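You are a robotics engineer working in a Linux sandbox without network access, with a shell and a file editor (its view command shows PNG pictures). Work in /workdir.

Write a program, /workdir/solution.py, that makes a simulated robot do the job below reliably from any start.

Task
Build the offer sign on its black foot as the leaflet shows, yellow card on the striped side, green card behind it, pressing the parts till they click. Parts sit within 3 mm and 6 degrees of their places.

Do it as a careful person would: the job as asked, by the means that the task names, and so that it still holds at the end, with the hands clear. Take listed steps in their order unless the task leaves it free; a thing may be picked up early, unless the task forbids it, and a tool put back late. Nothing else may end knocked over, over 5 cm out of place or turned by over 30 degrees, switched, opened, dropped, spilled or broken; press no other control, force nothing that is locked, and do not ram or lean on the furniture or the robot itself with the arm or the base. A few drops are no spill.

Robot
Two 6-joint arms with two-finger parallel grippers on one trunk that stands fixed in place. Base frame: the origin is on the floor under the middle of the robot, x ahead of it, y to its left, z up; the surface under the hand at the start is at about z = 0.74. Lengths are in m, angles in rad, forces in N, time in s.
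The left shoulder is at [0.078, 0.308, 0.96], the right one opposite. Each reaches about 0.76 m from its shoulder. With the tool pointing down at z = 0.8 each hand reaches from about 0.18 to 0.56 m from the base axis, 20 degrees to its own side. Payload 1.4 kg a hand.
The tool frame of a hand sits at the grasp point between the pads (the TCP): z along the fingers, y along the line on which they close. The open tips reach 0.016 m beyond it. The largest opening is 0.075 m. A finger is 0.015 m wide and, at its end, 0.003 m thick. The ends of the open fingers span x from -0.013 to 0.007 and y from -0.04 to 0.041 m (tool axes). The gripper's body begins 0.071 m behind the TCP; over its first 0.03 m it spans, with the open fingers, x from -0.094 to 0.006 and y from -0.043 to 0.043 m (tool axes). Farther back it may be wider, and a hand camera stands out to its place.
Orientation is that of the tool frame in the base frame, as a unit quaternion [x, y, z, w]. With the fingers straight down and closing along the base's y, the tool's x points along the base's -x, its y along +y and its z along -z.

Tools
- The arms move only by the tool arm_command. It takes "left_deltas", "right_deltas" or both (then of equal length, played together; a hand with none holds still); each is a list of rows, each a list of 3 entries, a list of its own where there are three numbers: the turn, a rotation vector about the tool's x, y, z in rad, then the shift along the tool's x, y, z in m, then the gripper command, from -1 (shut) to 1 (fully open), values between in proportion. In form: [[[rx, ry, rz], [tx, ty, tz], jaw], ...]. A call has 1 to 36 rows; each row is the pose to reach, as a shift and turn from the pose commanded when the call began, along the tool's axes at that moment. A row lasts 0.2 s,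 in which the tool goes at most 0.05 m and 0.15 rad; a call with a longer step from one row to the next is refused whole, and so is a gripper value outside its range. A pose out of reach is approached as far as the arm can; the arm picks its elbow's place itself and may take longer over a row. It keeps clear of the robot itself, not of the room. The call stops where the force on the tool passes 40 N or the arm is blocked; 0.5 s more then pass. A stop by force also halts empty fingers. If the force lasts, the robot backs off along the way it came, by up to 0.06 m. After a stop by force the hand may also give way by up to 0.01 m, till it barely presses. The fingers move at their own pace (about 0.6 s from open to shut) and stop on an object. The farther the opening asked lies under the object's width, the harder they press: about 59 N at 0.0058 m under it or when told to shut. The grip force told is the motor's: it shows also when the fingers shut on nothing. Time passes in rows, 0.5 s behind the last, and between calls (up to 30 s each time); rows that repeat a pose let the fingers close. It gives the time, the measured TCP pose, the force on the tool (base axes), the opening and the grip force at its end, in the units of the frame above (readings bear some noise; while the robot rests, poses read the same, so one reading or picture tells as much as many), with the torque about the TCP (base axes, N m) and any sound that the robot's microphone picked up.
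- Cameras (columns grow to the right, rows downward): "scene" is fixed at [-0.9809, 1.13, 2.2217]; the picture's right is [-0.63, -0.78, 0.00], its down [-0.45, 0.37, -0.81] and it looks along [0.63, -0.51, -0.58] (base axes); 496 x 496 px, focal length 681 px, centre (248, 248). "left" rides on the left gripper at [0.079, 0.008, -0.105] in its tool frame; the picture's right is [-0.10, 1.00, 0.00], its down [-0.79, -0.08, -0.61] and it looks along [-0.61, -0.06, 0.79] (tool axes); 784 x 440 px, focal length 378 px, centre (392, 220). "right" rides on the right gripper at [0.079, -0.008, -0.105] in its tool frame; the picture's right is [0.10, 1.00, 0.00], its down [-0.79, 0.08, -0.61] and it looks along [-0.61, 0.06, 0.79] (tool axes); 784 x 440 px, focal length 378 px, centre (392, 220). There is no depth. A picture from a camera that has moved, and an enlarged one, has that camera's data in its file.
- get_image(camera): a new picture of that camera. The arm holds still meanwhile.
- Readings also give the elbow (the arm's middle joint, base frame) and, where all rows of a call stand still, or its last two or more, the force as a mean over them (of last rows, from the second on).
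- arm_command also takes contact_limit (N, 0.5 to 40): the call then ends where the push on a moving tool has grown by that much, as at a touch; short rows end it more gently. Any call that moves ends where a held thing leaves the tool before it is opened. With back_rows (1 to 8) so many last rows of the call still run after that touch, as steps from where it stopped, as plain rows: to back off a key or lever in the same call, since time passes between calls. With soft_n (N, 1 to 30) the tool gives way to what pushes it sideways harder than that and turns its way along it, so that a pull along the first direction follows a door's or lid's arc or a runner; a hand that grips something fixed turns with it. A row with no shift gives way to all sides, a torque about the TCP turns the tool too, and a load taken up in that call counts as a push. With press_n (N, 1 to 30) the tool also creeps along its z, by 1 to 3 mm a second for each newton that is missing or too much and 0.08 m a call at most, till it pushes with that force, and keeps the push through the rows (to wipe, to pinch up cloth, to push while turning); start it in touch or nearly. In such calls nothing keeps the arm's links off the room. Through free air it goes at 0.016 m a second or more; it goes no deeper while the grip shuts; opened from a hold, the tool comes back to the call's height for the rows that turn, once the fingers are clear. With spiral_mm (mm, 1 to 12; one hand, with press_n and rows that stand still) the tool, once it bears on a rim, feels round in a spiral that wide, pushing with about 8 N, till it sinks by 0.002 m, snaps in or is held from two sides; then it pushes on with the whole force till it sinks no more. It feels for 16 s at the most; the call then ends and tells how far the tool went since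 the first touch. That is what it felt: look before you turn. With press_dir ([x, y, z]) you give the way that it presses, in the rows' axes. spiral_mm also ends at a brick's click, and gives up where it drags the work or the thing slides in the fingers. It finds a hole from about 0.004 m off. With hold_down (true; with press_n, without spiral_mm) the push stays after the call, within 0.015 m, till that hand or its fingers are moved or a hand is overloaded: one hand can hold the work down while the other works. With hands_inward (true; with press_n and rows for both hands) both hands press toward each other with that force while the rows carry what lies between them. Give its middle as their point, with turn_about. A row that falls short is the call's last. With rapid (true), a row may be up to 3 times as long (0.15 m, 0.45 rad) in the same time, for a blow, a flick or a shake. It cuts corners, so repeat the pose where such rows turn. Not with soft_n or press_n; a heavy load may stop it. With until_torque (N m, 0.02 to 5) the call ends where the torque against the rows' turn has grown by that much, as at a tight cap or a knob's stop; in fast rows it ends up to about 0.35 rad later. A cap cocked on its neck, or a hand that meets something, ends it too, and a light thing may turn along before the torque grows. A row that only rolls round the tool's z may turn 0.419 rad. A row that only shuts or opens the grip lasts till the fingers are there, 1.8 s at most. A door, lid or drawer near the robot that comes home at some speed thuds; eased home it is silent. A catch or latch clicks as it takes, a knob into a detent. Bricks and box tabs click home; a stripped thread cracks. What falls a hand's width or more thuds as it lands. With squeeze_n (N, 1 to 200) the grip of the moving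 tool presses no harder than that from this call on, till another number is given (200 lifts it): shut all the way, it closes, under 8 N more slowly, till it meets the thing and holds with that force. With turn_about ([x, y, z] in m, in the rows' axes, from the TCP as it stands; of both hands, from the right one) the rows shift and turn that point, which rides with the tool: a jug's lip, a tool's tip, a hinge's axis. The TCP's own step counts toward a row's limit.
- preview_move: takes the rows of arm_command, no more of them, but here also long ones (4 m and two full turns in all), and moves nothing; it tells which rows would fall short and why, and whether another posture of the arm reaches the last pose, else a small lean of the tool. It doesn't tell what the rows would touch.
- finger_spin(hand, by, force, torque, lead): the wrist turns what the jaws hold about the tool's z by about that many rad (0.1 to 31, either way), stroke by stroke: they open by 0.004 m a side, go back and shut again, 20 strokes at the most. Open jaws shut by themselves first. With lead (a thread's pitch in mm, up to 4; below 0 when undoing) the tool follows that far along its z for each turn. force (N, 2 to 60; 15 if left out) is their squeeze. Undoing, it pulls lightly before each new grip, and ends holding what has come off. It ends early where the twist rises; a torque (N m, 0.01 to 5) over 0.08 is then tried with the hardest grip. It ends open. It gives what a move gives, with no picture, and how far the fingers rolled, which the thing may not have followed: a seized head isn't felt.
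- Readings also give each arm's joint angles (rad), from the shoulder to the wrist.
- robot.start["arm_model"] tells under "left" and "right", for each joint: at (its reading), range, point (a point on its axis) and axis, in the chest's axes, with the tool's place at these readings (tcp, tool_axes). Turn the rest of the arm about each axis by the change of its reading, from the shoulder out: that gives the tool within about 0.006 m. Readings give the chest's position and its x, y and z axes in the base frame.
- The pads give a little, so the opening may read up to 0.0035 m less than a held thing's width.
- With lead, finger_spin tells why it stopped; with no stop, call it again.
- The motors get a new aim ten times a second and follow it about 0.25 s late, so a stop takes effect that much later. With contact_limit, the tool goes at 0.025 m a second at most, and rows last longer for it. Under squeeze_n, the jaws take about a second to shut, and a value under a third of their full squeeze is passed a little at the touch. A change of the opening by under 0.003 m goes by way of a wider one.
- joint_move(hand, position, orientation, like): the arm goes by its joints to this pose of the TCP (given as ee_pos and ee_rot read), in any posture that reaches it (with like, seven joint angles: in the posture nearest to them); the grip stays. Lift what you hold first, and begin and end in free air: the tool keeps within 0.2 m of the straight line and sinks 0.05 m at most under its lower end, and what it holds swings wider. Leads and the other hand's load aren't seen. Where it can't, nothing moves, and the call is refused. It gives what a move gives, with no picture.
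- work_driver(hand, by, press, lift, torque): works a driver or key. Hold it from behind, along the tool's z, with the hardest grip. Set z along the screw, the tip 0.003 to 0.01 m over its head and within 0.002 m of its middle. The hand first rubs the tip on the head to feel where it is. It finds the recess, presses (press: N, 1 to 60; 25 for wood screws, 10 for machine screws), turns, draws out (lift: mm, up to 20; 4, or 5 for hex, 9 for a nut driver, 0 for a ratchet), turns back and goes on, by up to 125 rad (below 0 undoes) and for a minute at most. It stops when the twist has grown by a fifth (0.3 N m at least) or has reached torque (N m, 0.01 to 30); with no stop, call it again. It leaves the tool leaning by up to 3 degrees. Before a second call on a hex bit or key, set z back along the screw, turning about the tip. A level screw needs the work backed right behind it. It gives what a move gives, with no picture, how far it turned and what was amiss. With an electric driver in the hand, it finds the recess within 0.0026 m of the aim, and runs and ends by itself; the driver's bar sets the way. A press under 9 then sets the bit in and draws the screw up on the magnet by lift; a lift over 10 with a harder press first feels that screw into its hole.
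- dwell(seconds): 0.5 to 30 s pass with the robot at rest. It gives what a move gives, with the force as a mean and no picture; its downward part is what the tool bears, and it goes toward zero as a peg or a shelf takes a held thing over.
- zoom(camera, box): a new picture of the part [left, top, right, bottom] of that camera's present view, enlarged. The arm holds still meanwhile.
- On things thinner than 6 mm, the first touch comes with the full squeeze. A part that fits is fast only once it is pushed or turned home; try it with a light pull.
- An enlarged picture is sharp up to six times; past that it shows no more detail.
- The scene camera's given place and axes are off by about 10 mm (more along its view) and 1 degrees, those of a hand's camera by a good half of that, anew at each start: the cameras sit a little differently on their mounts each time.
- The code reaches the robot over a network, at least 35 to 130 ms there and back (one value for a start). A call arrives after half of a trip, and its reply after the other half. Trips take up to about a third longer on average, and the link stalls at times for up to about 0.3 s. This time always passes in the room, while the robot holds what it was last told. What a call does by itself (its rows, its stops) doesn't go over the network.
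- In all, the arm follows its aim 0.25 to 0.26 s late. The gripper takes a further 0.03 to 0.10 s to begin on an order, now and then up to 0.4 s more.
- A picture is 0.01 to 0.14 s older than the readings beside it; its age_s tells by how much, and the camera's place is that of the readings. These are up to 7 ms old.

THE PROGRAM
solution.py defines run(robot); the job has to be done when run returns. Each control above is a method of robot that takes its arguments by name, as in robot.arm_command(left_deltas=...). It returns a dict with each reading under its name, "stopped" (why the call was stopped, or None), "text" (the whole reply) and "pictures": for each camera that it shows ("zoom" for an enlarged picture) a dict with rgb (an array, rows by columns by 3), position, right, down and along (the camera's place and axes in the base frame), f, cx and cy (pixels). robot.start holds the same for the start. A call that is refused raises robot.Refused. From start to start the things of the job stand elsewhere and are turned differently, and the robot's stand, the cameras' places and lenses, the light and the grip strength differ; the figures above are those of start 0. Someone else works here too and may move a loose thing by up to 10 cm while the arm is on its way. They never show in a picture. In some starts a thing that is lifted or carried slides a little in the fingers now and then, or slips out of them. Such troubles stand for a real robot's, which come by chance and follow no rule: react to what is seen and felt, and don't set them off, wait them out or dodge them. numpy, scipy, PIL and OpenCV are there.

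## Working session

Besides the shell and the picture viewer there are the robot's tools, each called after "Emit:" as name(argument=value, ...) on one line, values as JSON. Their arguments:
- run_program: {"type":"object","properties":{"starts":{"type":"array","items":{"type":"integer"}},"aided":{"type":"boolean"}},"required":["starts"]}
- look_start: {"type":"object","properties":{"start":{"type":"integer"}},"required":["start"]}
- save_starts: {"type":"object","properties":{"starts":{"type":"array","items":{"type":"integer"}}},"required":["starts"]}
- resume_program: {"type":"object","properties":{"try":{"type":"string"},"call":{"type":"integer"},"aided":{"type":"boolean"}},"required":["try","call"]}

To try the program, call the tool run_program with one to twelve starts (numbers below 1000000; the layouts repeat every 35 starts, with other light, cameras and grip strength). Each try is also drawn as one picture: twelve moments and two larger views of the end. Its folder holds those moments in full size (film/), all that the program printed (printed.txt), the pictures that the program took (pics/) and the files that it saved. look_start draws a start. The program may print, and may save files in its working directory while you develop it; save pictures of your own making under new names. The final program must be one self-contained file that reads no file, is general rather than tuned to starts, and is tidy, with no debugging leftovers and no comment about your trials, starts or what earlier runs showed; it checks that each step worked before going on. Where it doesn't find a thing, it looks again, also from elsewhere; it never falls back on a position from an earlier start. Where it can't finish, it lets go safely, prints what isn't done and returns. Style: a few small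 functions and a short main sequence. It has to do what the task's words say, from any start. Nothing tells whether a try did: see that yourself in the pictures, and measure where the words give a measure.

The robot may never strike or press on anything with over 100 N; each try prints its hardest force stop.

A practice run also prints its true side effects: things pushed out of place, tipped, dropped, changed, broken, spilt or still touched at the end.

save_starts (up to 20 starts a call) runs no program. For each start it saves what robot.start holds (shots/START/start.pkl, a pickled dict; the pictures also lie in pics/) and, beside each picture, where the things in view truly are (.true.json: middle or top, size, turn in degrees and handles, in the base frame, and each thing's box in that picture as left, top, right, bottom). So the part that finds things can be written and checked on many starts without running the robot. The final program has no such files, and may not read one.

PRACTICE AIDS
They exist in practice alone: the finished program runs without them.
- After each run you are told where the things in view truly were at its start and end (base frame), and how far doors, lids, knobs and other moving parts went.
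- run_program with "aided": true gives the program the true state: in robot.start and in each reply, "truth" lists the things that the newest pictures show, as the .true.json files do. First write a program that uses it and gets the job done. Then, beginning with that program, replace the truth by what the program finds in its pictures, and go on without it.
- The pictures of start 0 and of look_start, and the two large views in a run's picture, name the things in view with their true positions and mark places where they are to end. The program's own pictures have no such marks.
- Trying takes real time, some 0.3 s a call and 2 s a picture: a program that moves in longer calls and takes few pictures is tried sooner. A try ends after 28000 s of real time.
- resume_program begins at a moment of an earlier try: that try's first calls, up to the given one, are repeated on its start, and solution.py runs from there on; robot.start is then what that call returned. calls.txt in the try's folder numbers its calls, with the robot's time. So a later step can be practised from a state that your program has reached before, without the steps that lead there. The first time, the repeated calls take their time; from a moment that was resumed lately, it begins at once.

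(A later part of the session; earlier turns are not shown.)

Emit:
run_program(starts=[58,48,42,39,57,68])

```text
start 58: the program ran to its end; ended at 543 s after 307 calls; force stops 0; side effects: none; picture: runs/049_start58/film.png
truly, at the start (base frame, m): sign foot middle [0.577, -0.133, 0.757], turned -132.0 degrees; pointer arrow middle [0.622, 0.019, 0.751], turned -71.0 degrees; green offer card middle [0.437, 0.122, 0.782], turned -90.0 degrees; yellow offer card middle [0.482, 0.122, 0.782], turned -90.0 degrees; sign stem middle [0.465, -0.124, 0.784], turned -63.0 degrees; card frame middle [0.546, 0.121, 0.817], turned -90.0 degrees; top rail middle [0.372, -0.116, 0.75], turned -131.0 degrees; sale star middle [0.342, 0.059, 0.771], turned 87.0 degrees; parts block middle [0.496, 0.122, 0.758], turned -90.0 degrees; number nine block middle [0.61, -0.457, 0.756], turned -94.0 degrees
truly, at the end (base frame, m): sign foot middle [0.534, -0.192, 0.757], turned -150.0 degrees; pointer arrow middle [0.511, -0.205, 0.785], turned -150.0 degrees; green offer card middle [0.536, -0.196, 0.892], turned -150.0 degrees; yellow offer card middle [0.532, -0.188, 0.892], turned -150.0 degrees; sign stem middle [0.534, -0.192, 0.8], turned -60.0 degrees; card frame middle [0.534, -0.192, 0.884], turned -150.0 degrees; top rail middle [0.534, -0.192, 0.94], turned -150.0 degrees; sale star middle [0.534, -0.192, 0.973], turned 30.0 degrees
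The sign is built.

start 48: the program ran to its end; ended at 537 s after 320 calls; force stops 0; side effects: none; picture: runs/049_start48/film.png
truly, at the start (base frame, m): sign foot middle [0.366, -0.158, 0.757], turned -166.0 degrees; pointer arrow middle [0.255, 0.003, 0.751], turned 14.0 degrees; green offer card middle [0.42, -0.009, 0.782], turned -93.0 degrees; yellow offer card middle [0.465, -0.011, 0.782], turned -93.0 degrees; sign stem middle [0.341, -0.265, 0.784], turned -109.0 degrees; card frame middle [0.529, -0.015, 0.817], turned -93.0 degrees; top rail middle [0.48, -0.301, 0.75], turned 161.0 degrees; sale star middle [0.235, -0.207, 0.771], turned -113.0 degrees; number two block middle [0.51, -0.494, 0.756], turned -85.0 degrees; number nine block middle [0.51, -0.557, 0.756], turned -94.0 degrees; number three block middle [0.582, -0.494, 0.756], turned -91.0 degrees; number six block middle [0.582, -0.557, 0.756], turned -94.0 degrees; number seven block middle [0.51, -0.62, 0.756], turned -99.0 degrees; parts block middle [0.479, -0.012, 0.758], turned -93.0 degrees; number eight block middle [0.654, -0.494, 0.756], turned -91.0 degrees
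truly, at the end (base frame, m): sign foot middle [0.304, -0.106, 0.757], turned 120.0 degrees; pointer arrow middle [0.292, -0.083, 0.785], turned 120.0 degrees; green offer card middle [0.301, -0.107, 0.892], turned -60.0 degrees; yellow offer card middle [0.308, -0.104, 0.892], turned -60.0 degrees; sign stem middle [0.304, -0.106, 0.8], turned 30.0 degrees; card frame middle [0.304, -0.106, 0.884], turned -60.0 degrees; top rail middle [0.304, -0.106, 0.94], turned -60.0 degrees; sale star middle [0.304, -0.106, 0.973], turned -60.0 degrees; number two block middle [0.51, -0.494, 0.756], turned -85.0 degrees; number nine block middle [0.51, -0.557, 0.756], turned -94.0 degrees; number seven block middle [0.51, -0.62, 0.756], turned -99.0 degrees; number three block middle [0.582, -0.494, 0.756], turned -91.0 degrees; number six block middle [0.582, -0.557, 0.756], turned -94.0 degrees
The sign is built.

start 42: the program ran to its end; ended at 537 s after 299 calls; force stops 0; side effects: none; picture: runs/049_start42/film.png
truly, at the start (base frame, m): sign foot middle [0.435, -0.054, 0.757], turned -88.0 degrees; pointer arrow middle [0.273, 0.034, 0.751], turned -127.0 degrees; green offer card middle [0.42, 0.118, 0.782], turned -100.0 degrees; yellow offer card middle [0.465, 0.111, 0.782], turned -100.0 degrees; sign stem middle [0.361, -0.061, 0.784], turned -68.0 degrees; card frame middle [0.527, 0.1, 0.817], turned -100.0 degrees; top rail middle [0.43, -0.201, 0.75], turned 122.0 degrees; sale star middle [0.323, 0.178, 0.771], turned -168.0 degrees; number two block middle [0.51, -0.394, 0.756], turned -85.0 degrees; number nine block middle [0.51, -0.457, 0.756], turned -94.0 degrees; number seven block middle [0.51, -0.52, 0.756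], turned -99.0 degrees; parts block middle [0.478, 0.108, 0.758], turned -100.0 degrees; offer sign leaflet middle [0.707, -0.036, 0.873], turned -82.0 degrees
truly, at the end (base frame, m): sign foot middle [0.435, -0.054, 0.757], turned -88.0 degrees; pointer arrow middle [0.436, -0.08, 0.785], turned -88.0 degrees; green offer card middle [0.439, -0.053, 0.892], turned -88.0 degrees; yellow offer card middle [0.43, -0.054, 0.892], turned -88.0 degrees; sign stem middle [0.435, -0.054, 0.8], turned -88.0 degrees; card frame middle [0.435, -0.054, 0.884], turned -88.0 degrees; top rail middle [0.435, -0.054, 0.94], turned -88.0 degrees; sale star middle [0.435, -0.054, 0.973], turned 92.0 degrees; number nine block middle [0.51, -0.457, 0.756], turned -94.0 degrees; number two block middle [0.51, -0.394, 0.756], turned -85.0 degrees; number seven block middle [0.51, -0.52, 0.756], turned -99.0 degrees; number six block middle [0.582, -0.457, 0.756], turned -94.0 degrees; number three block middle [0.582, -0.394, 0.756], turned -91.0 degrees; number one block middle [0.582, -0.52, 0.756], turned -83.0 degrees
The sign is built.

start 39: the program ran to its end; ended at 590 s after 333 calls; force stops 0; side effects: none; picture: runs/049_start39/film.png
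truly, at the start (base frame, m): sign foot middle [0.411, 0.039, 0.757], turned 87.0 degrees; pointer arrow middle [0.247, 0.187, 0.751], turned -45.0 degrees; green offer card middle [0.333, 0.227, 0.782], turned -90.0 degrees; yellow offer card middle [0.378, 0.227, 0.782], turned -90.0 degrees; sign stem middle [0.351, -0.082, 0.784], turned -122.0 degrees; card frame middle [0.442, 0.227, 0.817], turned -90.0 degrees; top rail middle [0.361, -0.177, 0.75], turned 124.0 degrees; sale star middle [0.301, 0.082, 0.771], turned -52.0 degrees; parts block middle [0.392, 0.227, 0.758], turned -90.0 degrees; number two block middle [0.51, -0.294, 0.756], turned -85.0 degrees; offer sign leaflet middle [0.597, 0.057, 0.873], turned -93.0 degrees; number nine block middle [0.51, -0.357, 0.756], turned -94.0 degrees; number three block middle [0.582, -0.294, 0.756], turned -91.0 degrees; number seven block middle [0.51, -0.42, 0.756], turned -99.0 degrees; number six block middle [0.582, -0.357, 0.756], turned -94.0 degrees; number eight block middle [0.654, -0.294, 0.756], turned -91.0 degrees
truly, at the end (base frame, m): sign foot middle [0.411, 0.039, 0.757], turned 87.0 degrees; pointer arrow middle [0.412, 0.066, 0.785], turned 88.0 degrees; top rail middle [0.411, 0.039, 0.94], turned 87.0 degrees; sale star middle [0.411, 0.039, 0.973], turned -93.0 degrees; number seven block middle [0.51, -0.42, 0.756], turned -99.0 degrees; parts block middle [0.392, 0.227, 0.758], turned -90.0 degrees; number nine block middle [0.51, -0.357, 0.756], turned -94.0 degrees; number two block middle [0.51, -0.294, 0.756], turned -85.0 degrees; number one block middle [0.582, -0.42, 0.756], turned -83.0 degrees; number six block middle [0.582, -0.357, 0.756], turned -94.0 degrees
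The sign is built.

start 57: the program ran to its end; ended at 524 s after 290 calls; force stops 0; side effects: none; picture: runs/049_start57/film.png
truly, at the start (base frame, m): sign foot middle [0.465, -0.032, 0.757], turned 99.0 degrees; pointer arrow middle [0.278, 0.189, 0.751], turned -150.0 degrees; green offer card middle [0.411, 0.145, 0.782], turned -82.0 degrees; yellow offer card middle [0.455, 0.152, 0.782], turned -82.0 degrees; sign stem middle [0.338, -0.064, 0.784], turned -103.0 degrees; card frame middle [0.518, 0.161, 0.817], turned -82.0 degrees; top rail middle [0.267, 0.072, 0.75], turned 80.0 degrees; sale star middle [0.324, -0.009, 0.771], turned 123.0 degrees; parts block middle [0.469, 0.154, 0.758], turned -82.0 degrees; number two block middle [0.51, -0.344, 0.756], turned -85.0 degrees; offer sign leaflet middle [0.735, 0.001, 0.873], turned -78.0 degrees
truly, at the end (base frame, m): sign foot middle [0.407, -0.015, 0.757], turned 105.0 degrees; pointer arrow middle [0.4, 0.011, 0.785], turned 105.0 degrees; green offer card middle [0.403, -0.016, 0.892], turned -75.0 degrees; sign stem middle [0.407, -0.015, 0.8], turned -75.0 degrees; card frame middle [0.407, -0.015, 0.884], turned -75.0 degrees; top rail middle [0.407, -0.015, 0.94], turned 105.0 degrees; sale star middle [0.407, -0.015, 0.973], turned 105.0 degrees; number nine block middle [0.51, -0.407, 0.756], turned -94.0 degrees; number seven block middle [0.51, -0.47, 0.756], turned -99.0 degrees; number two block middle [0.51, -0.344, 0.756], turned -85.0 degrees; number six block middle [0.582, -0.407, 0.756], turned -94.0 degrees; number one block middle [0.582, -0.47, 0.756], turned -83.0 degrees; number three block middle [0.582, -0.344, 0.756], turned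 -91.0 degrees
The sign is built.

start 68: the program ran to its end; ended at 789 s after 384 calls; force stops 0; side effects: none; picture: runs/049_start68/film.png
truly, at the start (base frame, m): sign foot middle [0.385, 0.059, 0.757], turned -120.0 degrees; pointer arrow middle [0.316, -0.129, 0.751], turned 174.0 degrees; green offer card middle [0.308, 0.219, 0.782], turned -91.0 degrees; yellow offer card middle [0.353, 0.218, 0.782], turned -91.0 degrees; sign stem middle [0.43, -0.048, 0.784], turned -76.0 degrees; card frame middle [0.416, 0.216, 0.817], turned -91.0 degrees; top rail middle [0.2, 0.09, 0.75], turned 75.0 degrees; sale star middle [0.23, -0.17, 0.771], turned -82.0 degrees; parts block middle [0.366, 0.218, 0.758], turned -91.0 degrees; number two block middle [0.46, -0.294, 0.756], turned -85.0 degrees; offer sign leaflet middle [0.622, 0.066, 0.873], turned -85.0 degrees; number three block middle [0.532, -0.294, 0.756], turned -91.0 degrees; number nine block middle [0.46, -0.357, 0.756], turned -94.0 degrees; number six block middle [0.532, -0.357, 0.756], turned -94.0 degrees; number eight block middle [0.604, -0.294, 0.756], turned -91.0 degrees; number seven block middle [0.46, -0.42, 0.756], turned -99.0 degrees
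truly, at the end (base frame, m): sign foot middle [0.374, 0.057, 0.757], turned 164.0 degrees; pointer arrow middle [0.349, 0.064, 0.785], turned 164.0 degrees; green offer card middle [0.373, 0.053, 0.892], turned -16.0 degrees; yellow offer card middle [0.375, 0.061, 0.892], turned -16.0 degrees; sign stem middle [0.374, 0.057, 0.8], turned -16.0 degrees; card frame middle [0.374, 0.057, 0.884], turned -16.0 degrees; top rail middle [0.374, 0.057, 0.94], turned 164.0 degrees; sale star middle [0.374, 0.057, 0.973], turned 164.0 degrees; number seven block middle [0.46, -0.42, 0.756], turned -99.0 degrees; number nine block middle [0.46, -0.357, 0.756], turned -94.0 degrees; parts block middle [0.366, 0.218, 0.758], turned -91.0 degrees; number two block middle [0.46, -0.294, 0.756], turned -85.0 degrees; number one block middle [0.532, -0.42, 0.756], turned -83.0 degrees; number six block middle [0.532, -0.357, 0.756], turned -94.0 degrees; number three block middle [0.532, -0.294, 0.756], turned -91.0 degrees
The sign is built.
```

View /workdir/runs/049_start58/film.png

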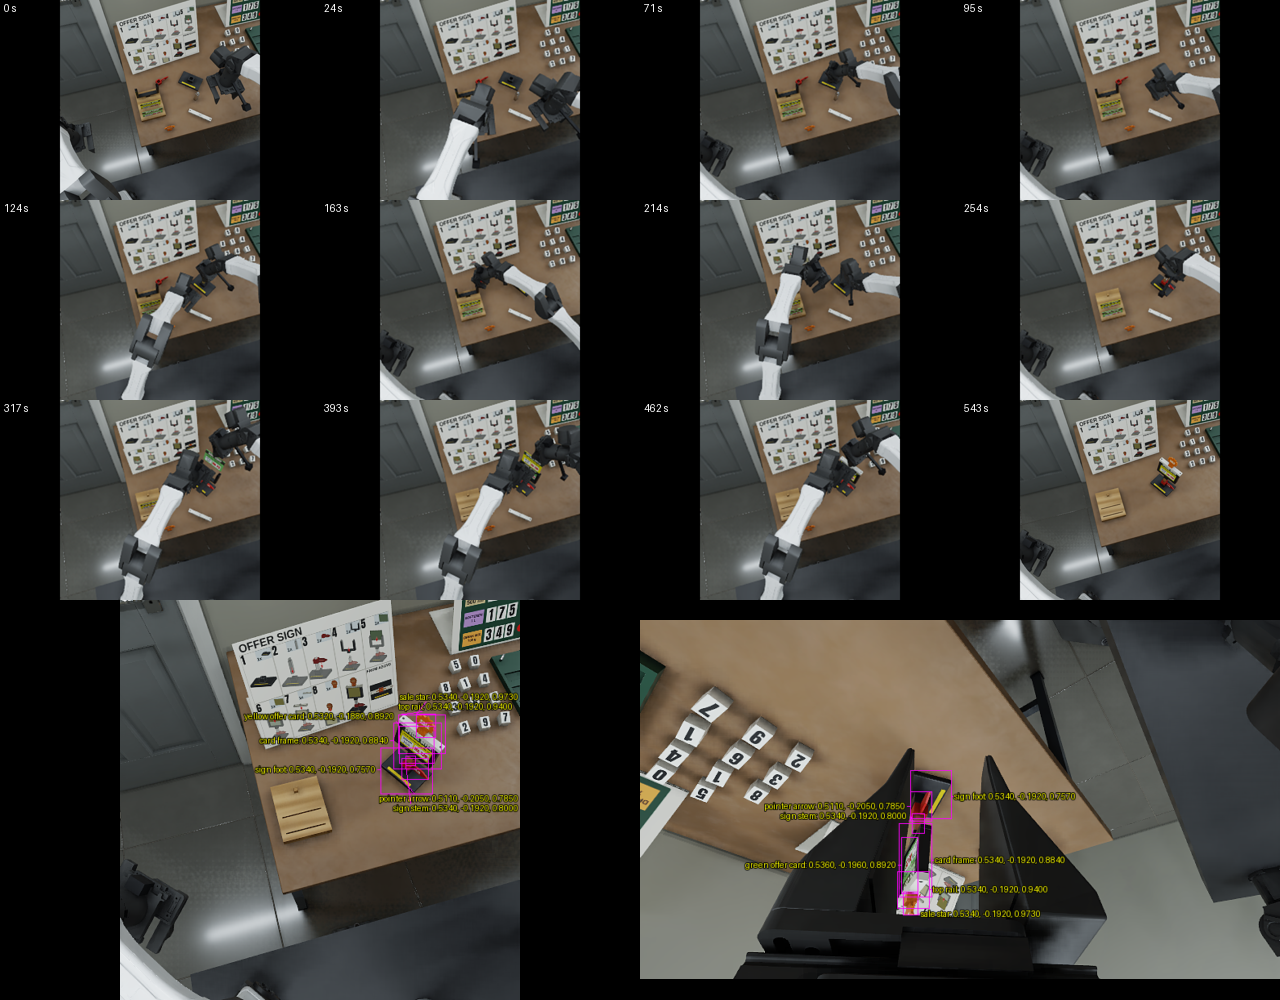

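```bash
cd /workdir && python3 dev/sum.py 49
```

```text
041_start18 | rail@2 1.7l25 tight0.6@4 P9 P14 P20 P9 P14 P20 | 29 calls cpu 11
042_start0 | foot@16 3.5r10 footmove | stem@39 1.0r25 
   <53 NOTE drop stem [ 0.371 -0.143  0.798]> 
   <55 TROUBLE stem dropped> | stem@66 1.6r10 x1 | arrow@98 4.2r15 
   <115 NOTE drop arrow [ 0.395 -0.122  0.892]> 
   <117 TROUBLE arrow dropped> | arrow@127 6.7l103 
   <140 NOTE meeting 5.0 [ 0.345 -0.194  1.083]> | arrow@142 0.5r5 x2 | frame@187 9.1r40 tight0.6@189 
   <202 NOTE drop frame [0.547 0.048 0.813]> 
   <204 TROUBLE frame dropped> | frame@214 8.5r30 x1 | green@250 1.5r30 x1 | yello@291 4.3r50 ~frame@313 x1 | rail@329 1.2r25 x1 | star@365 1.9r30 tight0.8@367 
   <379 NOTE drop star [0.382 0.023 0.839]> 
   <381 TROUBLE star dropped> | star@390 2.6r15 tight0.3@392 
   <420 None ['heard: pop']> x1 | star@425 0.5r30 P9 P14 P20 x0 | rail@447 1.4r45 x0 tight5.7@465 | 466 calls cpu 142
042_start1 | foot@17 3.6r5 footmove | stem@41 1.3r20 x1 | arrow@76 4.4r0 x1 | frame@113 7.3l35 tight2.0@113 x1 | green@157 1.3r25 x1 | yello@200 7.1r55 tight5.7@215 x1 | rail@241 1.3r25 x1 | star@273 3.4r10 tight2.0@275 x1 tight4.2@308 | 309 calls cpu 81
042_start2 | stem@17 1.0r20 x1 | arrow@55 8.2r5 ~arrow@88 x2 | frame@115 8.0l35 tight0.1@115 
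   <133 NOTE drop frame [0.542 0.073 0.83 ]> 
   <135 TROUBLE frame dropped> | frame@152 13.6l-90 
   <167 NOTE meeting 9.6 [0.55  0.059 0.976]> tight0.4@167 ~frame@170 | frame@170 6.3r30 x2 | green@227 6.0r50 
   <244 NOTE drop green card [0.426 0.069 0.905]> 
   <246 TROUBLE green card dropped> | green@256 11.5l65 x1 | yello@300 9.6l65 
   <315 NOTE drop yellow card [0.496 0.072 0.858]> 
   <317 TROUBLE yellow card dropped> | yello@339 7.1r50 ~frame@367 x2 | rail@395 3.3r35 x1 | star@424 4.0r40 tight2.9@426 
   <441 NOTE drop star [ 0.392 -0.168  0.974]> 
   <443 TROUBLE star dropped> | star@489 9.5l110 
   <503 NOTE meeting 7.1 [0.326 0.163 1.076]> | star@505 1.4r40 tight1.1@506 x1 tight2.5@544 | 545 calls cpu 257
042_start3 | stem@16 1.3r20 
   <30 NOTE drop stem [ 0.46  -0.167  0.799]> 
   <32 TROUBLE stem dropped> ~stem@41 | stem@41 6.9l-70 
   <56 NOTE meeting 5.4 [0.523 0.029 1.026]> | stem@58 0.1r20 x1 | arrow@93 3.4r10 ~arrow@97 x2 | frame@135 7.9r30 tight1.5@137 x1 | green@171 6.4r25 
   <189 NOTE drop green card [0.44  0.01  0.938]> 
   <191 TROUBLE green card dropped> | green@204 11.2r-30 
   <209 TROUBLE green card the green card is not where it was> | green@222 4.6r25 x1 | yello@259 7.5r30 
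   <284 TROUBLE yellow card the yellow card is not seen where it should be> | yello@296 12.2r-20 
   <301 TROUBLE yellow card the yellow card is not where it was> | yello@313 11.1l-170 
   <318 TROUBLE yellow card the yellow card is not where it was> | yello@332 11.6r-40 
   <336 TROUBLE yellow card the yellow card is not where it was> | yello@348 13.1l20 
   <352 TROUBLE yellow card the yellow card is not where it was> | yello@366 10.4l-180 
   <370 TROUBLE yellow card the yellow card is not where it was> | yello@383 9.5l170 
   <387 TROUBLE yellow card the yellow card is not where it was> !!<run_path>.Trouble: the yellow card is not where it was | 387 calls cpu 333
042_start30 | foot@16 3.4r10 footmove | stem@39 0.9r25 
   <54 NOTE drop stem [ 0.381 -0.25   0.783]> 
   <56 TROUBLE stem dropped> | stem@69 5.5r-90 
   <82 NOTE meeting 4.5 [ 0.467 -0.033  1.11 ]> | stem@84 0.9l30 ~foot@109 x1 | arrow@122 5.8r-5 x3 | frame@192 8.0r25 tight0.6@194 x1 | green@223 3.1r25 x1 | yello@266 7.7l60 x1 | rail@316 3.2r10 x1 | star@347 2.0r30 tight2.5@349 x1 tight3.2@381 | 382 calls cpu 117
042_start4 | stem@16 1.2l15 
   <32 NOTE drop stem [0.417 0.037 0.791]> 
   <34 TROUBLE stem dropped> | stem@50 6.5r140 
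   <64 NOTE meeting 5.7 [ 0.414 -0.012  1.082]> | stem@66 0.8l45 x1 | arrow@106 8.9l-10 
   <121 NOTE drop arrow [0.323 0.088 0.887]> 
   <123 TROUBLE arrow dropped> | arrow@134 4.0r15 x1 | frame@185 4.7l25 tight1.6@185 ~frame@203 x1 | green@224 3.0r40 ~green@228 
   <241 NOTE drop green card [0.297 0.159 0.894]> 
   <243 TROUBLE green card dropped> tight0.3@248 
   <253 TROUBLE green card the green card is not seen where it should be> 
   <263 TROUBLE green card the green card is not seen where it should be> 
   <273 TROUBLE green card the green card is not seen where it should be> 
   <283 TROUBLE green card the green card is not seen where it should be> 
   <293 TROUBLE green card the green card is not seen where it should be> 
   <304 TROUBLE green card the green card is not seen where it should be> !!<run_path>.Trouble: the green card is not seen where it should be | 304 calls cpu 138
043_start2 
   <17 NOTE first green card> | green@17 10.4l65 ~green@26 
   <34 NOTE drop green card [0.472 0.043 0.861]> 
   <36 TROUBLE green card dropped> 
   <70 NOTE found [0.48  0.048 0.8  ] up [0.002 0.249 0.969]> | green@70 10.0r50 
   <90 NOTE GOT green card> 
   <91 NOTE drop green card [ 0.505 -0.086  0.948]> 
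   <93 TROUBLE green card dropped> 
   <127 TROUBLE green card could not find the foot> 
   <160 TROUBLE green card could not find the foot> 
   <193 TROUBLE green card could not find the foot> 
   <226 TROUBLE green card could not find the foot> 
   <260 TROUBLE green card could not find the foot> 
   <293 TROUBLE green card could not find the foot> 
   <293 NOTE GAVE UP green card could not find the foot> | 295 calls cpu 204
043_start3 
   <16 NOTE first green card> | green@16 1.6r30 ~green@22 
   <33 NOTE drop green card [ 0.438 -0.01   0.837]> 
   <35 TROUBLE green card dropped> 
   <45 NOTE found [ 0.444 -0.017  0.765] up [0.006 1.    0.001]> 
   <45 TROUBLE green card no way to take hold of the green card> 
   <53 NOTE found [ 0.442 -0.019  0.764] up [-0.006 -1.     0.   ]> 
   <53 TROUBLE green card no way to take hold of the green card> 
   <60 NOTE found [ 0.44  -0.019  0.765] up [-0.005 -1.    -0.002]> 
   <60 TROUBLE green card no way to take hold of the green card> 
   <67 NOTE found [ 0.439 -0.02   0.765] up [ 0.006  1.    -0.001]> 
   <67 TROUBLE green card no way to take hold of the green card> 
   <75 NOTE found [ 0.438 -0.02   0.765] up [ 0.004  1.    -0.003]> 
   <75 TROUBLE green card no way to take hold of the green card> ~green@83 
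   <83 NOTE found [ 0.438 -0.023  0.765] up [ 0.005  1.    -0.001]> 
   <83 TROUBLE green card no way to take hold of the green card> 
   <83 NOTE GAVE UP green card no way to take hold of the green card> | 85 calls cpu 122
043_start4 
   <16 NOTE first green card> | green@16 3.0r40 
   <33 NOTE drop green card [0.373 0.167 0.866]> 
   <35 TROUBLE green card dropped> 
   <50 NOTE found [0.397 0.135 0.778] up [ 0.721  0.693 -0.007]> | green@50 5.5l120 
   <64 NOTE meeting 3.7 [ 0.413 -0.153  0.977]> | green@66 0.9r35 
   <85 NOTE GOT green card> 
   <87 NOTE drop green card [0.415 0.011 0.956]> 
   <89 TROUBLE green card dropped> 
   <98 NOTE found [ 0.441 -0.065  0.748] up [-0.008 -0.984 -0.179]> | green@98 21.7l93 
   <111 TROUBLE green card the fingers missed the green card> 
   <123 NOTE found [ 0.434 -0.053  0.749] up [-0.008 -0.978 -0.208]> | green@123 22.5l83 
   <135 TROUBLE green card the fingers missed the green card> 
   <147 NOTE found [ 0.428 -0.051  0.755] up [-0.036 -0.979 -0.201]> | green@147 20.7l83 ~green@158 
   <162 TROUBLE green card the left arm is up against something> ~green@173 
   <173 NOTE found [ 0.428 -0.05   0.755] up [-0.036 -0.979 -0.199]> | green@173 22.5l83 
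   <190 TROUBLE green card the fingers missed the green card> 
   <202 NOTE found [ 0.43  -0.022  0.756] up [0.024 1.    0.014]> | green@202 12.7l-87 
   <219 NOTE meeting 4.7 [ 0.332 -0.09   0.902]> | green@221 1.8r35 
   <238 NOTE GOT green card> | 244 calls cpu 112
043_start8 
   <25 NOTE first green card> | green@25 1.9r35 
   <48 NOTE drop green card [0.406 0.122 0.864]> 
   <50 TROUBLE green card dropped> 
   <59 NOTE found [0.404 0.065 0.775] up [0.661 0.75  0.002]> | green@59 4.0l120 
   <76 NOTE meeting 2.8 [ 0.38  -0.126  1.001]> tight0.8@76 | green@78 0.1r35 
   <94 NOTE GOT green card> 
   <95 NOTE drop green card [ 0.441 -0.021  0.954]> 
   <97 TROUBLE green card dropped> 
   <106 NOTE found [ 0.396 -0.133  0.753] up [0.153 0.984 0.09 ]> | green@106 15.0l-97 
   <119 NOTE meeting 7.1 [0.376 0.162 0.945]> | green@121 1.2r30 tight6.0@122 
   <122 TROUBLE green card no free way for the right arm> 
   <129 NOTE found [0.249 0.152 1.032] up [-0.164  0.986 -0.023]> 
   <129 NOTE meeting 7.4 [0.369 0.192 0.97 ]> | green@132 1.2r30 
   <148 NOTE GOT green card> | 154 calls cpu 96
044_start3 
   <16 NOTE first green card> | green@16 1.6r30 
   <33 NOTE drop green card [ 0.436 -0.013  0.837]> 
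   <35 TROUBLE green card dropped> 
   <46 NOTE found [ 0.456 -0.017  0.791] up [-0.029  0.675  0.737]> | green@46 12.8r60 
   <59 NOTE meeting 6.5 [0.331 0.158 1.084]> | green@61 2.3l65 
   <78 NOTE GOT green card> | 84 calls cpu 36
044_start5 
   <20 NOTE first green card> | green@20 5.4l55 
   <36 NOTE drop green card [0.477 0.214 0.88 ]> 
   <38 TROUBLE green card dropped> 
   <48 NOTE found [0.487 0.229 0.764] up [ 0.003 -1.     0.002]> 
   <48 NOTE drag (np.float64(17.560512620526392), 'left') [[0.487, 0.229, 0.781], [0.452, 0.229, 0.781], [0.417, 0.229, 0.781]]> | green@60 15.5l-180 ~green@63 
   <67 stopped in row 4 (left hand): the force on the tool passed its limit at 40 N (the readings are from after the stop); the commanded pose is now th> 
   <67 TROUBLE green card the left arm was stopped: stopped in row 4 (left hand): the force on the tool passed its limit at 40 N (the rea> ~green@77 
   <77 NOTE found [0.427 0.226 0.76 ] up [-0.089  0.895  0.437]> | green@77 17.2l-117 
   <90 TROUBLE green card the left arm is up against something> ~green@100 
   <100 NOTE found [0.426 0.218 0.763] up [ 0.028 -0.912  0.409]> | green@100 17.7l33 ~green@103 
   <113 TROUBLE green card the left arm is up against something> 
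   <123 NOTE found [0.429 0.216 0.76 ] up [-0.022  0.91   0.415]> 
   <123 NOTE drag (np.float64(10.13483626759487), 'left') [[0.429, 0.216, 0.777], [0.412, 0.226, 0.777], [0.394, 0.236, 0.777]]> | green@135 17.5l-137 
   <144 TROUBLE green card the left arm is up against something> 
   <154 NOTE found [0.428 0.218 0.759] up [-0.018  0.915  0.403]> | green@154 18.1l-170 
   <166 TROUBLE green card the left arm is up against something> 
   <176 NOTE found [0.427 0.216 0.76 ] up [-0.021  0.916  0.401]> | green@176 19.4l-147 
   <185 TROUBLE green card the left arm is up against something> 
   <185 NOTE GAVE UP green card the left arm is up against something> | 187 calls cpu 155
044_start6 
   <16 NOTE first green card> | green@16 4.2l50 
   <33 NOTE drop green card [ 0.407 -0.039  0.874]> 
   <35 TROUBLE green card dropped> 
   <46 NOTE found [ 0.475 -0.117  0.754] up [-0.028  0.942  0.334]> 
   <46 NOTE drag (np.float64(12.349729680221165), 'right') [[0.469, -0.117, 0.77], [0.503, -0.126, 0.77], [0.537, -0.135, 0.77]]> 
   <58 TROUBLE green card no way to take hold of the green card> 
   <65 NOTE found [ 0.484 -0.119  0.75 ] up [ 0.067 -0.984  0.165]> 
   <65 NOTE drag (np.float64(12.018010505862684), 'right') [[0.478, -0.119, 0.766], [0.498, -0.124, 0.766], [0.517, -0.129, 0.766]]> 
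   <77 TROUBLE green card no way to take hold of the green card> 
   <84 NOTE found [ 0.487 -0.12   0.75 ] up [-0.064  0.985  0.162]> 
   <84 NOTE drag (np.float64(12.135327831562703), 'right') [[0.482, -0.12, 0.766], [0.501, -0.125, 0.766], [0.52, -0.13, 0.766]]> 
   <96 TROUBLE green card no way to take hold of the green card> 
   <103 NOTE found [ 0.49  -0.12   0.749] up [-0.062  0.985  0.158]> 
   <103 NOTE drag (np.float64(12.080082409372078), 'right') [[0.484, -0.12, 0.766], [0.504, -0.126, 0.766], [0.523, -0.131, 0.766]]> 
   <115 TROUBLE green card no way to take hold of the green card> 
   <122 NOTE found [ 0.491 -0.121  0.75 ] up [-0.061  0.986  0.156]> 
   <122 NOTE drag (np.float64(12.039542283699252), 'right') [[0.482, -0.126, 0.763], [0.516, -0.135, 0.763], [0.55, -0.144, 0.763]]> 
   <134 TROUBLE green card no way to take hold of the green card> 
   <141 NOTE found [ 0.491 -0.121  0.749] up [-0.062  0.986  0.156]> 
   <141 NOTE drag (np.float64(12.061968176586328), 'right') [[0.486, -0.121, 0.765], [0.505, -0.126, 0.765], [0.524, -0.132, 0.765]]> 
   <153 TROUBLE green card no way to take hold of the green card> 
   <153 NOTE GAVE UP green card no way to take hold of the green card> | 155 calls cpu 246
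044_start7 
   <16 NOTE first green card> | green@16 2.5r35 
   <32 NOTE drop green card [0.408 0.125 0.777]> 
   <34 TROUBLE green card dropped> 
   <44 NOTE found [0.425 0.114 0.802] up [-0.044  0.686  0.726]> | green@44 13.3l-170 
   <48 TROUBLE green card the green card is not where it was> 
   <58 NOTE found [0.433 0.124 0.79 ] up [ 0.015 -0.686  0.727]> 
   <58 NOTE drag (np.float64(6.2593549997442155), 'left') [[0.433, 0.124, 0.807], [0.397, 0.089, 0.807], [0.362, 0.054, 0.807]]> | green@72 12.5l-107 ~green@75 
   <77 TROUBLE green card the green card is not where it was> 
   <88 NOTE found [0.433 0.124 0.789] up [ 0.016 -0.69   0.724]> 
   <88 NOTE drag (np.float64(6.331060112646301), 'left') [[0.433, 0.124, 0.806], [0.398, 0.089, 0.806], [0.362, 0.054, 0.806]]> 
   <101 TROUBLE green card no way to take hold of the green card> 
   <108 NOTE found [0.432 0.125 0.79 ] up [ 0.015 -0.685  0.728]> 
   <108 NOTE drag (np.float64(6.2582683002416255), 'left') [[0.432, 0.125, 0.807], [0.397, 0.089, 0.807], [0.362, 0.054, 0.807]]> 
   <121 TROUBLE green card no way to take hold of the green card> 
   <127 NOTE found [0.426 0.115 0.801] up [ 0.043  0.687 -0.725]> | green@127 14.5l-127 ~green@131 
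   <131 TROUBLE green card the green card is not where it was> 
   <139 NOTE found [0.433 0.124 0.789] up [ 0.017 -0.688  0.725]> 
   <139 NOTE drag (np.float64(6.3175661531588805), 'left') [[0.433, 0.124, 0.806], [0.398, 0.089, 0.806], [0.363, 0.054, 0.806]]> | green@152 15.0l170 
   <160 TROUBLE green card the left arm is up against something> 
   <160 NOTE GAVE UP green card the left arm is up against something> | 162 calls cpu 168
044_start9 
   <17 NOTE first green card> | green@17 2.3r35 ~green@21 
   <36 NOTE drop green card [0.411 0.053 0.842]> 
   <38 TROUBLE green card dropped> 
   <50 NOTE found [0.431 0.048 0.795] up [ 0.002 -0.564  0.826]> | green@50 11.8l-60 
   <64 NOTE meeting 4.9 [0.567 0.059 1.078]> | green@67 1.0r35 
   <73 TROUBLE green card the green card is not where it was> 
   <81 NOTE found [0.288 0.126 0.971] up [-0.945  0.038  0.326]> 
   <81 NOTE meeting 4.1 [0.433 0.17  1.062]> | green@84 0.9r35 ~green@91 
   <91 TROUBLE green card the green card is not where it was> 
   <97 NOTE found [0.413 0.146 1.059] up [-0.545  0.8    0.249]> 
   <97 NOTE meeting 3.7 [0.44  0.082 1.01 ]> | green@100 1.0r35 ~green@104 
   <107 TROUBLE green card the green card is not where it was> 
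   <115 NOTE found [0.294 0.123 0.953] up [-0.961  0.055  0.272]> 
   <115 NOTE meeting 4.0 [0.453 0.074 1.078]> | green@118 1.0r35 ~green@120 ~green@122 
   <122 TROUBLE green card the green card is not where it was> 
< truncated lines 211-235 >
... (left hand): the arm was blocked; the commanded pose is now the measured one ['stops so far: 1', 'stopped in row 36 (left hand)> 
   <45 TROUBLE foot the left arm was stopped: stopped in row 36 (left hand): the arm was blocked; the commanded pose is now the measured > tight1.3@51 
   <54 TROUBLE foot the left arm is up against something> 
   <55 stopped in row 23 (left hand): the arm was blocked; the commanded pose is now the measured one ['stops so far: 2', 'stopped in row 23 (left hand)> 
   <55 TROUBLE foot the left arm was stopped: stopped in row 23 (left hand): the arm was blocked; the commanded pose is now the measured > tight0.9@62 ~foot@64 
   <65 TROUBLE foot the left arm is up against something> 
   <66 stopped in row 22 (left hand): the arm was blocked; the commanded pose is now the measured one ['stops so far: 3', 'stopped in row 22 (left hand)> 
   <66 TROUBLE foot the left arm was stopped: stopped in row 22 (left hand): the arm was blocked; the commanded pose is now the measured > 
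   <73 stopped in row 20 (left hand): the held thing left the tool; the commanded pose is now the measured one ['stops so far: 3', 'stopped in row 20 (l> 
   <73 TROUBLE foot the left arm was stopped: stopped in row 20 (left hand): the held thing left the tool; the commanded pose is now the > | stem@81 1.0l25 
   <86 TROUBLE stem the stem is not where it was> | stem@98 6.0l100 
   <112 NOTE meeting 4.2 [ 0.417 -0.111  1.137]> | stem@115 0.1r20 
   <117 None ['right hand out of reach, approached as far as the arm can: row 13 (row 13: joint 4 at its end (1 is at the shoulder); short by 0.005 m and> 
   <117 TROUBLE stem the right arm was stopped: out of reach> 
   <125 NOTE meeting 3.5 [ 0.511 -0.068  1.061]> | stem@128 0.1r20 x1 | arrow@173 2.6r30 x1 | frame@225 7.5l25 tight0.7@225 ~frame@253 x2 | green@278 2.4l35 x1 | yello@330 4.9l40 x1 | rail@372 3.3r30 tight3.1@388 x1 | star@409 14.9l45 x1 | 447 calls cpu 162
045_start128 | stem@16 1.3r25 x1 
   <52 NOTE drag (np.float64(15.677168456934462), 'right') [[0.607, 0.032, 0.774], [0.564, 0.007, 0.774], [0.521, -0.018, 0.774]]> 
   <58 stopped in row 2 (right hand): the arm was blocked; the commanded pose is now the measured one ['stops so far: 1', 'stopped in row 2 (right hand)> 
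   <58 TROUBLE arrow the right arm was stopped: stopped in row 2 (right hand): the arm was blocked; the commanded pose is now the measure> 
   <77 NOTE drag (inf, None) None> 
   <77 TROUBLE arrow no way to get at the arrow> 
   <95 NOTE drag (inf, None) None> 
   <95 TROUBLE arrow no way to get at the arrow> 
   <113 NOTE drag (inf, None) None> 
   <113 TROUBLE arrow no way to get at the arrow> 
   <137 NOTE drag (inf, None) None> 
   <137 TROUBLE arrow no way to get at the arrow> 
   <155 NOTE drag (inf, None) None> 
   <155 TROUBLE arrow no way to get at the arrow> ~arrow@173 
   <173 NOTE drag (inf, None) None> 
   <173 TROUBLE arrow no way to get at the arrow> | 175 calls cpu 144
045_start134 | foot@16 3.5r0 footmove | stem@39 1.4r20 x1 | arrow@75 2.2r40 x1 | frame@114 8.1l45 tight2.5@114 x1 | green@165 1.3r30 x1 | yello@205 4.0r40 x1 | rail@244 1.7r25 x1 | star@277 1.6r30 tight2.4@279 x2 | 319 calls cpu 104
045_start136 | stem@16 1.1r15 x1 | arrow@50 6.8r-5 ~stem@93 x1 | frame@93 7.6r35 x1 | green@126 4.8l55 x1 | yello@171 5.6l50 x1 | rail@212 4.1r5 x1 | star@244 2.7r25 tight3.9@246 
   <268 None ['heard: snap, pop']> P9 P14 P20 x1 | star@277 1.2r25 P9 P14 P20 x0 | rail@297 2.3r40 
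   <312 TROUBLE star the frame is not seen where it should be> | 324 calls cpu 102
045_start137 | foot@16 3.6r10 footmove | stem@38 1.2r20 x1 | arrow@71 2.7r25 
   <76 TROUBLE arrow the arrow is not where it was> | arrow@84 4.6r0 x2 | frame@144 4.4r25 tight2.7@146 x1 | green@185 2.4r25 ~green@189 x1 | yello@227 5.2r35 ~yello@233 x1 | rail@271 5.9r5 x1 | star@304 5.0r-10 tight1.9@306 x1 | 343 calls cpu 111
045_start138 | foot@17 3.7l10 footmove | stem@39 1.7r30 ~foot@83 x1 | arrow@83 2.7l20 ~foot@132 x1 | frame@132 4.9l25 tight3.2@134 x1 | green@166 1.7l20 x1 | yello@209 5.1l40 x1 
   <245 NOTE drag (inf, None) None> 
   <245 TROUBLE rail no way to get at the rail> 
   <258 NOTE drag (inf, None) None> 
   <258 TROUBLE rail no way to get at the rail> ~rail@270 
   <270 NOTE drag (inf, None) None> 
   <270 TROUBLE rail no way to get at the rail> 
   <284 NOTE drag (inf, None) None> 
   <284 TROUBLE rail no way to get at the rail> | rail@293 1.7l25 
   <298 TROUBLE rail the rail is not where it was> 
   <311 NOTE drag (inf, None) None> 
   <311 TROUBLE rail no way to get at the rail> 
   <323 NOTE drag (inf, None) None> 
   <323 TROUBLE rail no way to get at the rail> | 325 calls cpu 208
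045_start139 | foot@16 4.0l15 footmove | stem@37 1.0r25 x1 | arrow@73 2.5l25 x1 | frame@111 4.0l25 tight2.5@113 x1 | green@143 1.6l25 ~frame@184 x1 | yello@184 4.8l40 x1 | rail@219 1.5l25 x1 | star@251 1.5l30 tight1.2@253 x1 | 287 calls cpu 98
046_start107 
   <9 stopped in row 1 (right hand): the force on the tool changed by as much as was asked; the commanded pose now lies on the row's line, as far along> | 27 calls cpu 0
047_start106 | foot@16 3.5r0 footmove | stem@37 1.1r20 ~stem@49 x1 | arrow@70 4.1r0 ~stem@110 x2 | frame@124 7.5l35 tight1.5@124 x1 | green@165 1.3r25 ~frame@206 x1 | yello@206 4.5r50 tight0.9@208 tight3.4@220 ~frame@253 x1 | rail@253 1.2r30 x1 | star@287 3.6r10 tight1.8@289 tight3.0@301 x1 | 321 calls cpu 72
047_start110 | foot@26 6.9l35 ~foot@31 
   <31 TROUBLE foot the foot is not where it was> | foot@39 3.7r25 footmove tight3.3@52 ~foot@56 | stem@64 1.1r25 x1 | arrow@104 2.5l25 tight1.0@119 x1 | frame@151 7.4l25 tight2.7@153 x1 | green@189 2.1l30 tight0.3@203 ~frame@230 x1 | yello@230 5.1l40 ~frame@272 x1 | rail@272 1.9r25 x1 | star@308 14.3l45 x1 | 348 calls cpu 94
047_start128 | stem@16 1.0r25 x1 
   <50 NOTE drag 23.1 ('right', [[0.612, 0.016, 0.774], [0.525, -0.034, 0.774]], array([ 0.56,  0.32, -0.77]))> 
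   <63 TROUBLE arrow no way to take hold of the arrow> 
   <69 NOTE drag 23.1 ('right', [[0.614, 0.016, 0.773], [0.527, -0.034, 0.773]], array([ 0.56,  0.32, -0.77]))> 
   <83 TROUBLE arrow no way to take hold of the arrow> 
   <89 NOTE drag 23.4 ('right', [[0.615, 0.017, 0.774], [0.528, -0.033, 0.774]], array([ 0.56,  0.32, -0.77]))> 
   <103 TROUBLE arrow no way to take hold of the arrow> 
   <109 NOTE drag 23.6 ('right', [[0.617, 0.018, 0.774], [0.53, -0.032, 0.774]], array([ 0.56,  0.32, -0.77]))> 
   <123 TROUBLE arrow no way to take hold of the arrow> 
   <129 NOTE drag 24.0 ('right', [[0.619, 0.02, 0.774], [0.533, -0.03, 0.774]], array([ 0.56,  0.32, -0.77]))> 
   <143 TROUBLE arrow no way to take hold of the arrow> 
   <149 NOTE drag 24.8 ('right', [[0.622, 0.021, 0.774], [0.535, -0.029, 0.774]], array([ 0.56,  0.32, -0.77]))> 
   <163 TROUBLE arrow no way to take hold of the arrow> 
   <169 NOTE drag 25.6 ('right', [[0.624, 0.022, 0.774], [0.604, -0.013, 0.774]], array([ 0.56,  0.32, -0.77]))> 
   <182 TROUBLE arrow no way to take hold of the arrow> | 184 calls cpu 106
047_start138 
   <16 NOTE drag 17.3 ('left', [[0.203, 0.107, 0.767], [0.3, 0.082, 0.767]], array([ 0.,  0., -1.]))> | foot@29 2.9r40 footmove | stem@53 1.2r35 x1 | arrow@92 2.8l20 x2 | frame@159 4.6l25 tight0.7@161 x1 | green@193 1.5r35 ~green@200 x1 | yello@246 5.1r50 ~yello@254 ~frame@287 x1 | rail@287 1.1r25 tight2.2@302 x1 | star@326 12.2r50 x1 | 364 calls cpu 86
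048_start108 | foot@16 3.3r5 footmove 
   <30 stopped in row 7 (right hand): the held thing left the tool; the commanded pose is now the measured one ['stopped in row 7 (right hand): the held> 
   <32 TROUBLE foot the right arm was stopped: stopped in row 7 (right hand): the held thing left the tool; the commanded pose is now the> | stem@40 1.4r20 x1 | arrow@72 3.4r15 tight0.3@74 x1 | frame@111 8.0r30 tight1.7@113 x1 | green@142 5.5r25 ~green@146 ~green@151 x1 | yello@188 5.8r30 ~yello@192 tight0.2@208 x1 | rail@233 1.3r25 x1 | star@267 1.8r30 tight1.4@269 
   <282 stopped in row 15 (right hand): the held thing left the tool; the commanded pose is now the measured one ['heard: thud', 'stopped in row 15 (righ> 
   <284 TROUBLE star the right arm was stopped: stopped in row 15 (right hand): the held thing left the tool; the commanded pose is now th> | star@294 3.6l65 x1 | 333 calls cpu 116
048_start109 | stem@16 1.2l25 x2 | arrow@65 8.8l-10 tight0.5@80 x1 | frame@102 4.7l25 tight0.5@102 tight0.8@104 x1 | green@133 3.0r40 tight0.3@133 x1 | yello@175 6.0l40 tight0.1@192 x1 | rail@213 1.7l30 tight0.2@213 x1 | star@243 2.6l30 tight0.8@245 tight1.2@258 
   <269 None ['heard: snap, pop']> P9 P14 P20 x1 | star@278 1.1r30 tight2.5@278 tight1.1@280 P9 P14 P20 x0 | rail@297 2.1r45 x0 | 316 calls cpu 91
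048_start111 | stem@16 0.9r25 x1 | arrow@50 2.8r20 ~stem@90 x1 | frame@90 4.5r25 tight0.7@92 x1 | green@121 3.6l50 tight0.1@134 ~frame@147 ~frame@166 x1 | yello@166 4.9l55 x1 | rail@203 2.9r15 x1 | star@240 9.8r35 x1 | 274 calls cpu 71
048_start112 | stem@16 1.1r20 ~foot@37 x1 | arrow@47 3.3r10 x1 | frame@96 4.9l25 tight0.7@96 ~frame@115 
   <115 TROUBLE frame the left arm cannot reach there> tight6.4@124 
   <124 TROUBLE frame no free way for the left arm> tight6.4@128 
   <128 TROUBLE frame no free way for the left arm> tight6.4@132 
   <132 TROUBLE frame no free way for the left arm> tight6.4@136 
   <136 TROUBLE frame no free way for the left arm> tight6.4@140 
   <140 TROUBLE frame no free way for the left arm> tight6.4@144 
   <144 TROUBLE frame no free way for the left arm> | 151 calls cpu 127
048_start113 | stem@22 1.3r20 x1 | arrow@60 5.1l20 x1 | frame@103 4.7l25 tight2.3@105 x1 | green@137 1.5r30 x1 | yello@185 6.1r50 tight1.3@187 tight1.3@201 x1 | rail@227 1.6r25 x1 | star@259 8.5l-25 tight0.6@261 ~foot@284 ~foot@287 x1 tight3.7@296 | 298 calls cpu 93
048_start114 | foot@16 3.8r15 footmove | stem@43 1.2r20 x1 | arrow@74 3.0l25 x1 | frame@134 4.2l25 tight2.3@136 ~frame@153 x1 | green@169 2.2l40 x1 | yello@212 4.5l40 x1 | rail@252 13.4r-10 tight1.3@265 x1 | star@282 3.5r25 tight4.3@284 tight2.2@297 x1 tight4.4@323 | 324 calls cpu 86
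048_start115 | foot@16 3.4r5 footmove | stem@41 1.2r20 x1 | arrow@74 2.3l30 x1 | frame@116 7.0l25 tight1.7@118 x1 | green@157 3.0l45 ~green@166 x1 | yello@199 5.0l50 ~yello@205 x1 | rail@238 1.6r25 x1 | star@274 5.8r-5 tight2.0@276 x1 | 307 calls cpu 80
048_start116 | foot@16 3.4r5 
   <23 TROUBLE foot the foot is not where it was> | foot@32 3.8r20 footmove | stem@53 1.3r20 x1 | arrow@85 3.8r0 ~stem@122 ~stem@137 x3 | frame@161 5.5r25 tight1.0@163 ~frame@170 x1 | green@194 2.3r30 tight2.5@196 ~green@198 x1 | yello@237 3.6r35 ~yello@241 x1 | rail@276 1.4r30 x1 | star@306 3.7r40 tight2.7@308 tight0.3@325 x1 | 344 calls cpu 118
048_start117 | foot@16 3.8r5 footmove | stem@39 1.1r25 x1 | arrow@73 3.4r45 x1 | frame@113 7.2l25 tight0.6@113 x1 | green@151 1.7r25 ~green@157 x1 | yello@194 4.1r40 x1 | rail@231 1.9r15 tight1.2@233 tight3.1@245 x1 | star@263 2.4r25 tight1.7@265 x1 | 299 calls cpu 96
048_start118 | stem@16 1.1r15 x1 | arrow@48 10.5l-25 
   <55 TROUBLE arrow the arrow is not where it was> tight1.2@59 | arrow@64 11.2l-25 ~stem@155 
   <245 TROUBLE arrow the arrow would not go in> 
   <254 TROUBLE arrow there is no room for the left arm> 
   <258 TROUBLE arrow there is no room for the left arm> 
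   <262 TROUBLE arrow there is no room for the left arm> 
   <266 TROUBLE arrow there is no room for the left arm> 
   <270 TROUBLE arrow there is no room for the left arm> tight6.4@270 | 271 calls cpu 94
048_start119 | foot@16 3.6r20 footmove | stem@40 1.1r20 x1 | arrow@71 2.4l35 x1 | frame@112 7.4l30 tight0.1@114 x1 | green@151 4.2r25 tight0.1@153 tight5.8@170 x1 | yello@202 5.7l45 ~frame@247 x1 | rail@247 1.4r25 ~frame@283 x1 | star@283 4.5r45 tight0.6@285 
   <313 None ['heard: pop']> x1 | star@318 0.8r30 P9 P14 P20 x0 | rail@338 1.7r45 
   <354 TROUBLE star the rail is not seen where it should be> | 365 calls cpu 82
048_start163 | stem@16 1.1r25 x1 
   <51 NOTE drag 13.3 ('right', [[0.601, 0.035, 0.772], [0.611, -0.004, 0.772]], array([ 0.57,  0.48, -0.67]))> 
   <66 TROUBLE arrow no way to take hold of the arrow> 
   <72 NOTE drag 9.1 ('right', [[0.601, 0.004, 0.774], [0.501, 0.004, 0.774]], array([ 0.54,  0.2 , -0.82]))> 
   <120 TROUBLE arrow could not find the arrow> 
   <159 TROUBLE arrow could not find the arrow> 
   <198 TROUBLE arrow could not find the arrow> 
   <234 TROUBLE arrow could not find the arrow> 
   <267 TROUBLE arrow could not find the arrow> 
   <300 TROUBLE arrow could not find the arrow> | 302 calls cpu 227
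049_start39 | stem@16 1.1l25 x1 | arrow@53 9.3l-10 tight0.2@67 x1 | frame@102 4.8l25 tight1.2@102 x1 | green@138 3.0r40 x1 | yello@180 6.0l40 x1 | rail@219 1.8l30 x1 | star@251 3.0l30 tight0.9@253 tight0.6@266 
   <281 None ['heard: snap, pop']> P9 P14 P20 ~rail@290 x1 | star@290 1.2r30 tight2.0@290 tight2.5@292 P9 P14 P20 x0 | rail@311 2.0r45 x0 | 333 calls cpu 109
049_start42 | stem@16 1.1r25 x1 | arrow@54 3.3r5 x1 | frame@95 6.5l25 tight0.5@95 ~frame@99 x2 | green@139 5.0l50 tight0.2@154 tight0.4@155 x1 | yello@183 6.2l45 tight0.4@183 x1 | rail@228 2.3r20 tight0.2@230 tight1.6@241 x1 | star@261 9.4r30 x1 | 299 calls cpu 95
049_start48 | foot@16 3.5r0 footmove | stem@38 1.4r15 x1 | arrow@74 5.4r-10 x1 | frame@118 5.2r25 tight3.2@120 x1 | green@151 1.3l30 x1 | yello@194 4.3l40 x1 | rail@228 1.6r15 x1 | star@265 13.7r0 tight6.4@267 
   <267 TROUBLE star no free way for the right arm> | star@281 16.3r0 tight0.8@281 tight1.0@294 x1 | 320 calls cpu 110
049_start57 | foot@16 3.5r5 footmove | stem@39 1.2r20 tight1.4@51 x1 | arrow@70 5.0l15 tight1.1@87 x1 | frame@114 4.3l25 tight0.1@114 tight2.2@116 tight0.1@128 x1 | green@144 2.4l35 tight0.1@144 tight0.9@146 tight1.3@158 x1 | yello@185 4.5l35 tight1.1@185 tight0.1@200 x1 | rail@224 1.9l30 tight0.5@224 x1 | star@256 2.3l40 tight3.9@258 tight5.5@271 x1 | 290 calls cpu 120
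049_start58 | foot@16 3.2r40 footmove | stem@38 1.1r25 x1 | arrow@70 18.4r45 tight6.2@72 tight3.9@91 x1 | frame@115 9.8r45 x1 | green@149 2.0r35 ~green@159 x1 | yello@192 4.6r55 x1 | rail@245 1.6r25 x1 | star@274 2.0r30 tight0.5@276 x1 | 307 calls cpu 88
049_start68 
   <18 NOTE drag 9.0 ('right', [[0.2, 0.108, 0.767], [0.27, 0.037, 0.767]], array([ 0.,  0., -1.]))> 
   <25 None ["right hand out of reach, approached as far as the arm can: row 5 (row 5: the arm would meet the robot's body; short by 0.003 m and 0.0 rad> 
   <27 TROUBLE rail the right arm was stopped: out of reach> 
   <45 NOTE drag 9.0 ('right', [[0.188, 0.069, 0.767], [0.259, -0.001, 0.767]], array([ 0.,  0., -1.]))> 
   <63 NOTE drag 5.1 ('left', [[0.262, 0.06, 0.778], [0.262, 0.02, 0.778]], array([ 0., -0., -1.]))> ~rail@68 | foot@90 3.6r25 footmove | stem@113 1.6l25 x1 | arrow@149 2.9r15 x1 | frame@197 4.1l25 tight2.0@197 x1 | green@232 1.6l20 x1 | yello@277 5.0l40 x1 | rail@311 2.7l20 tight1.2@313 tight1.4@325 x1 | star@341 11.4r-25 tight1.8@343 x1 tight5.6@383 | 384 calls cpu 222
```

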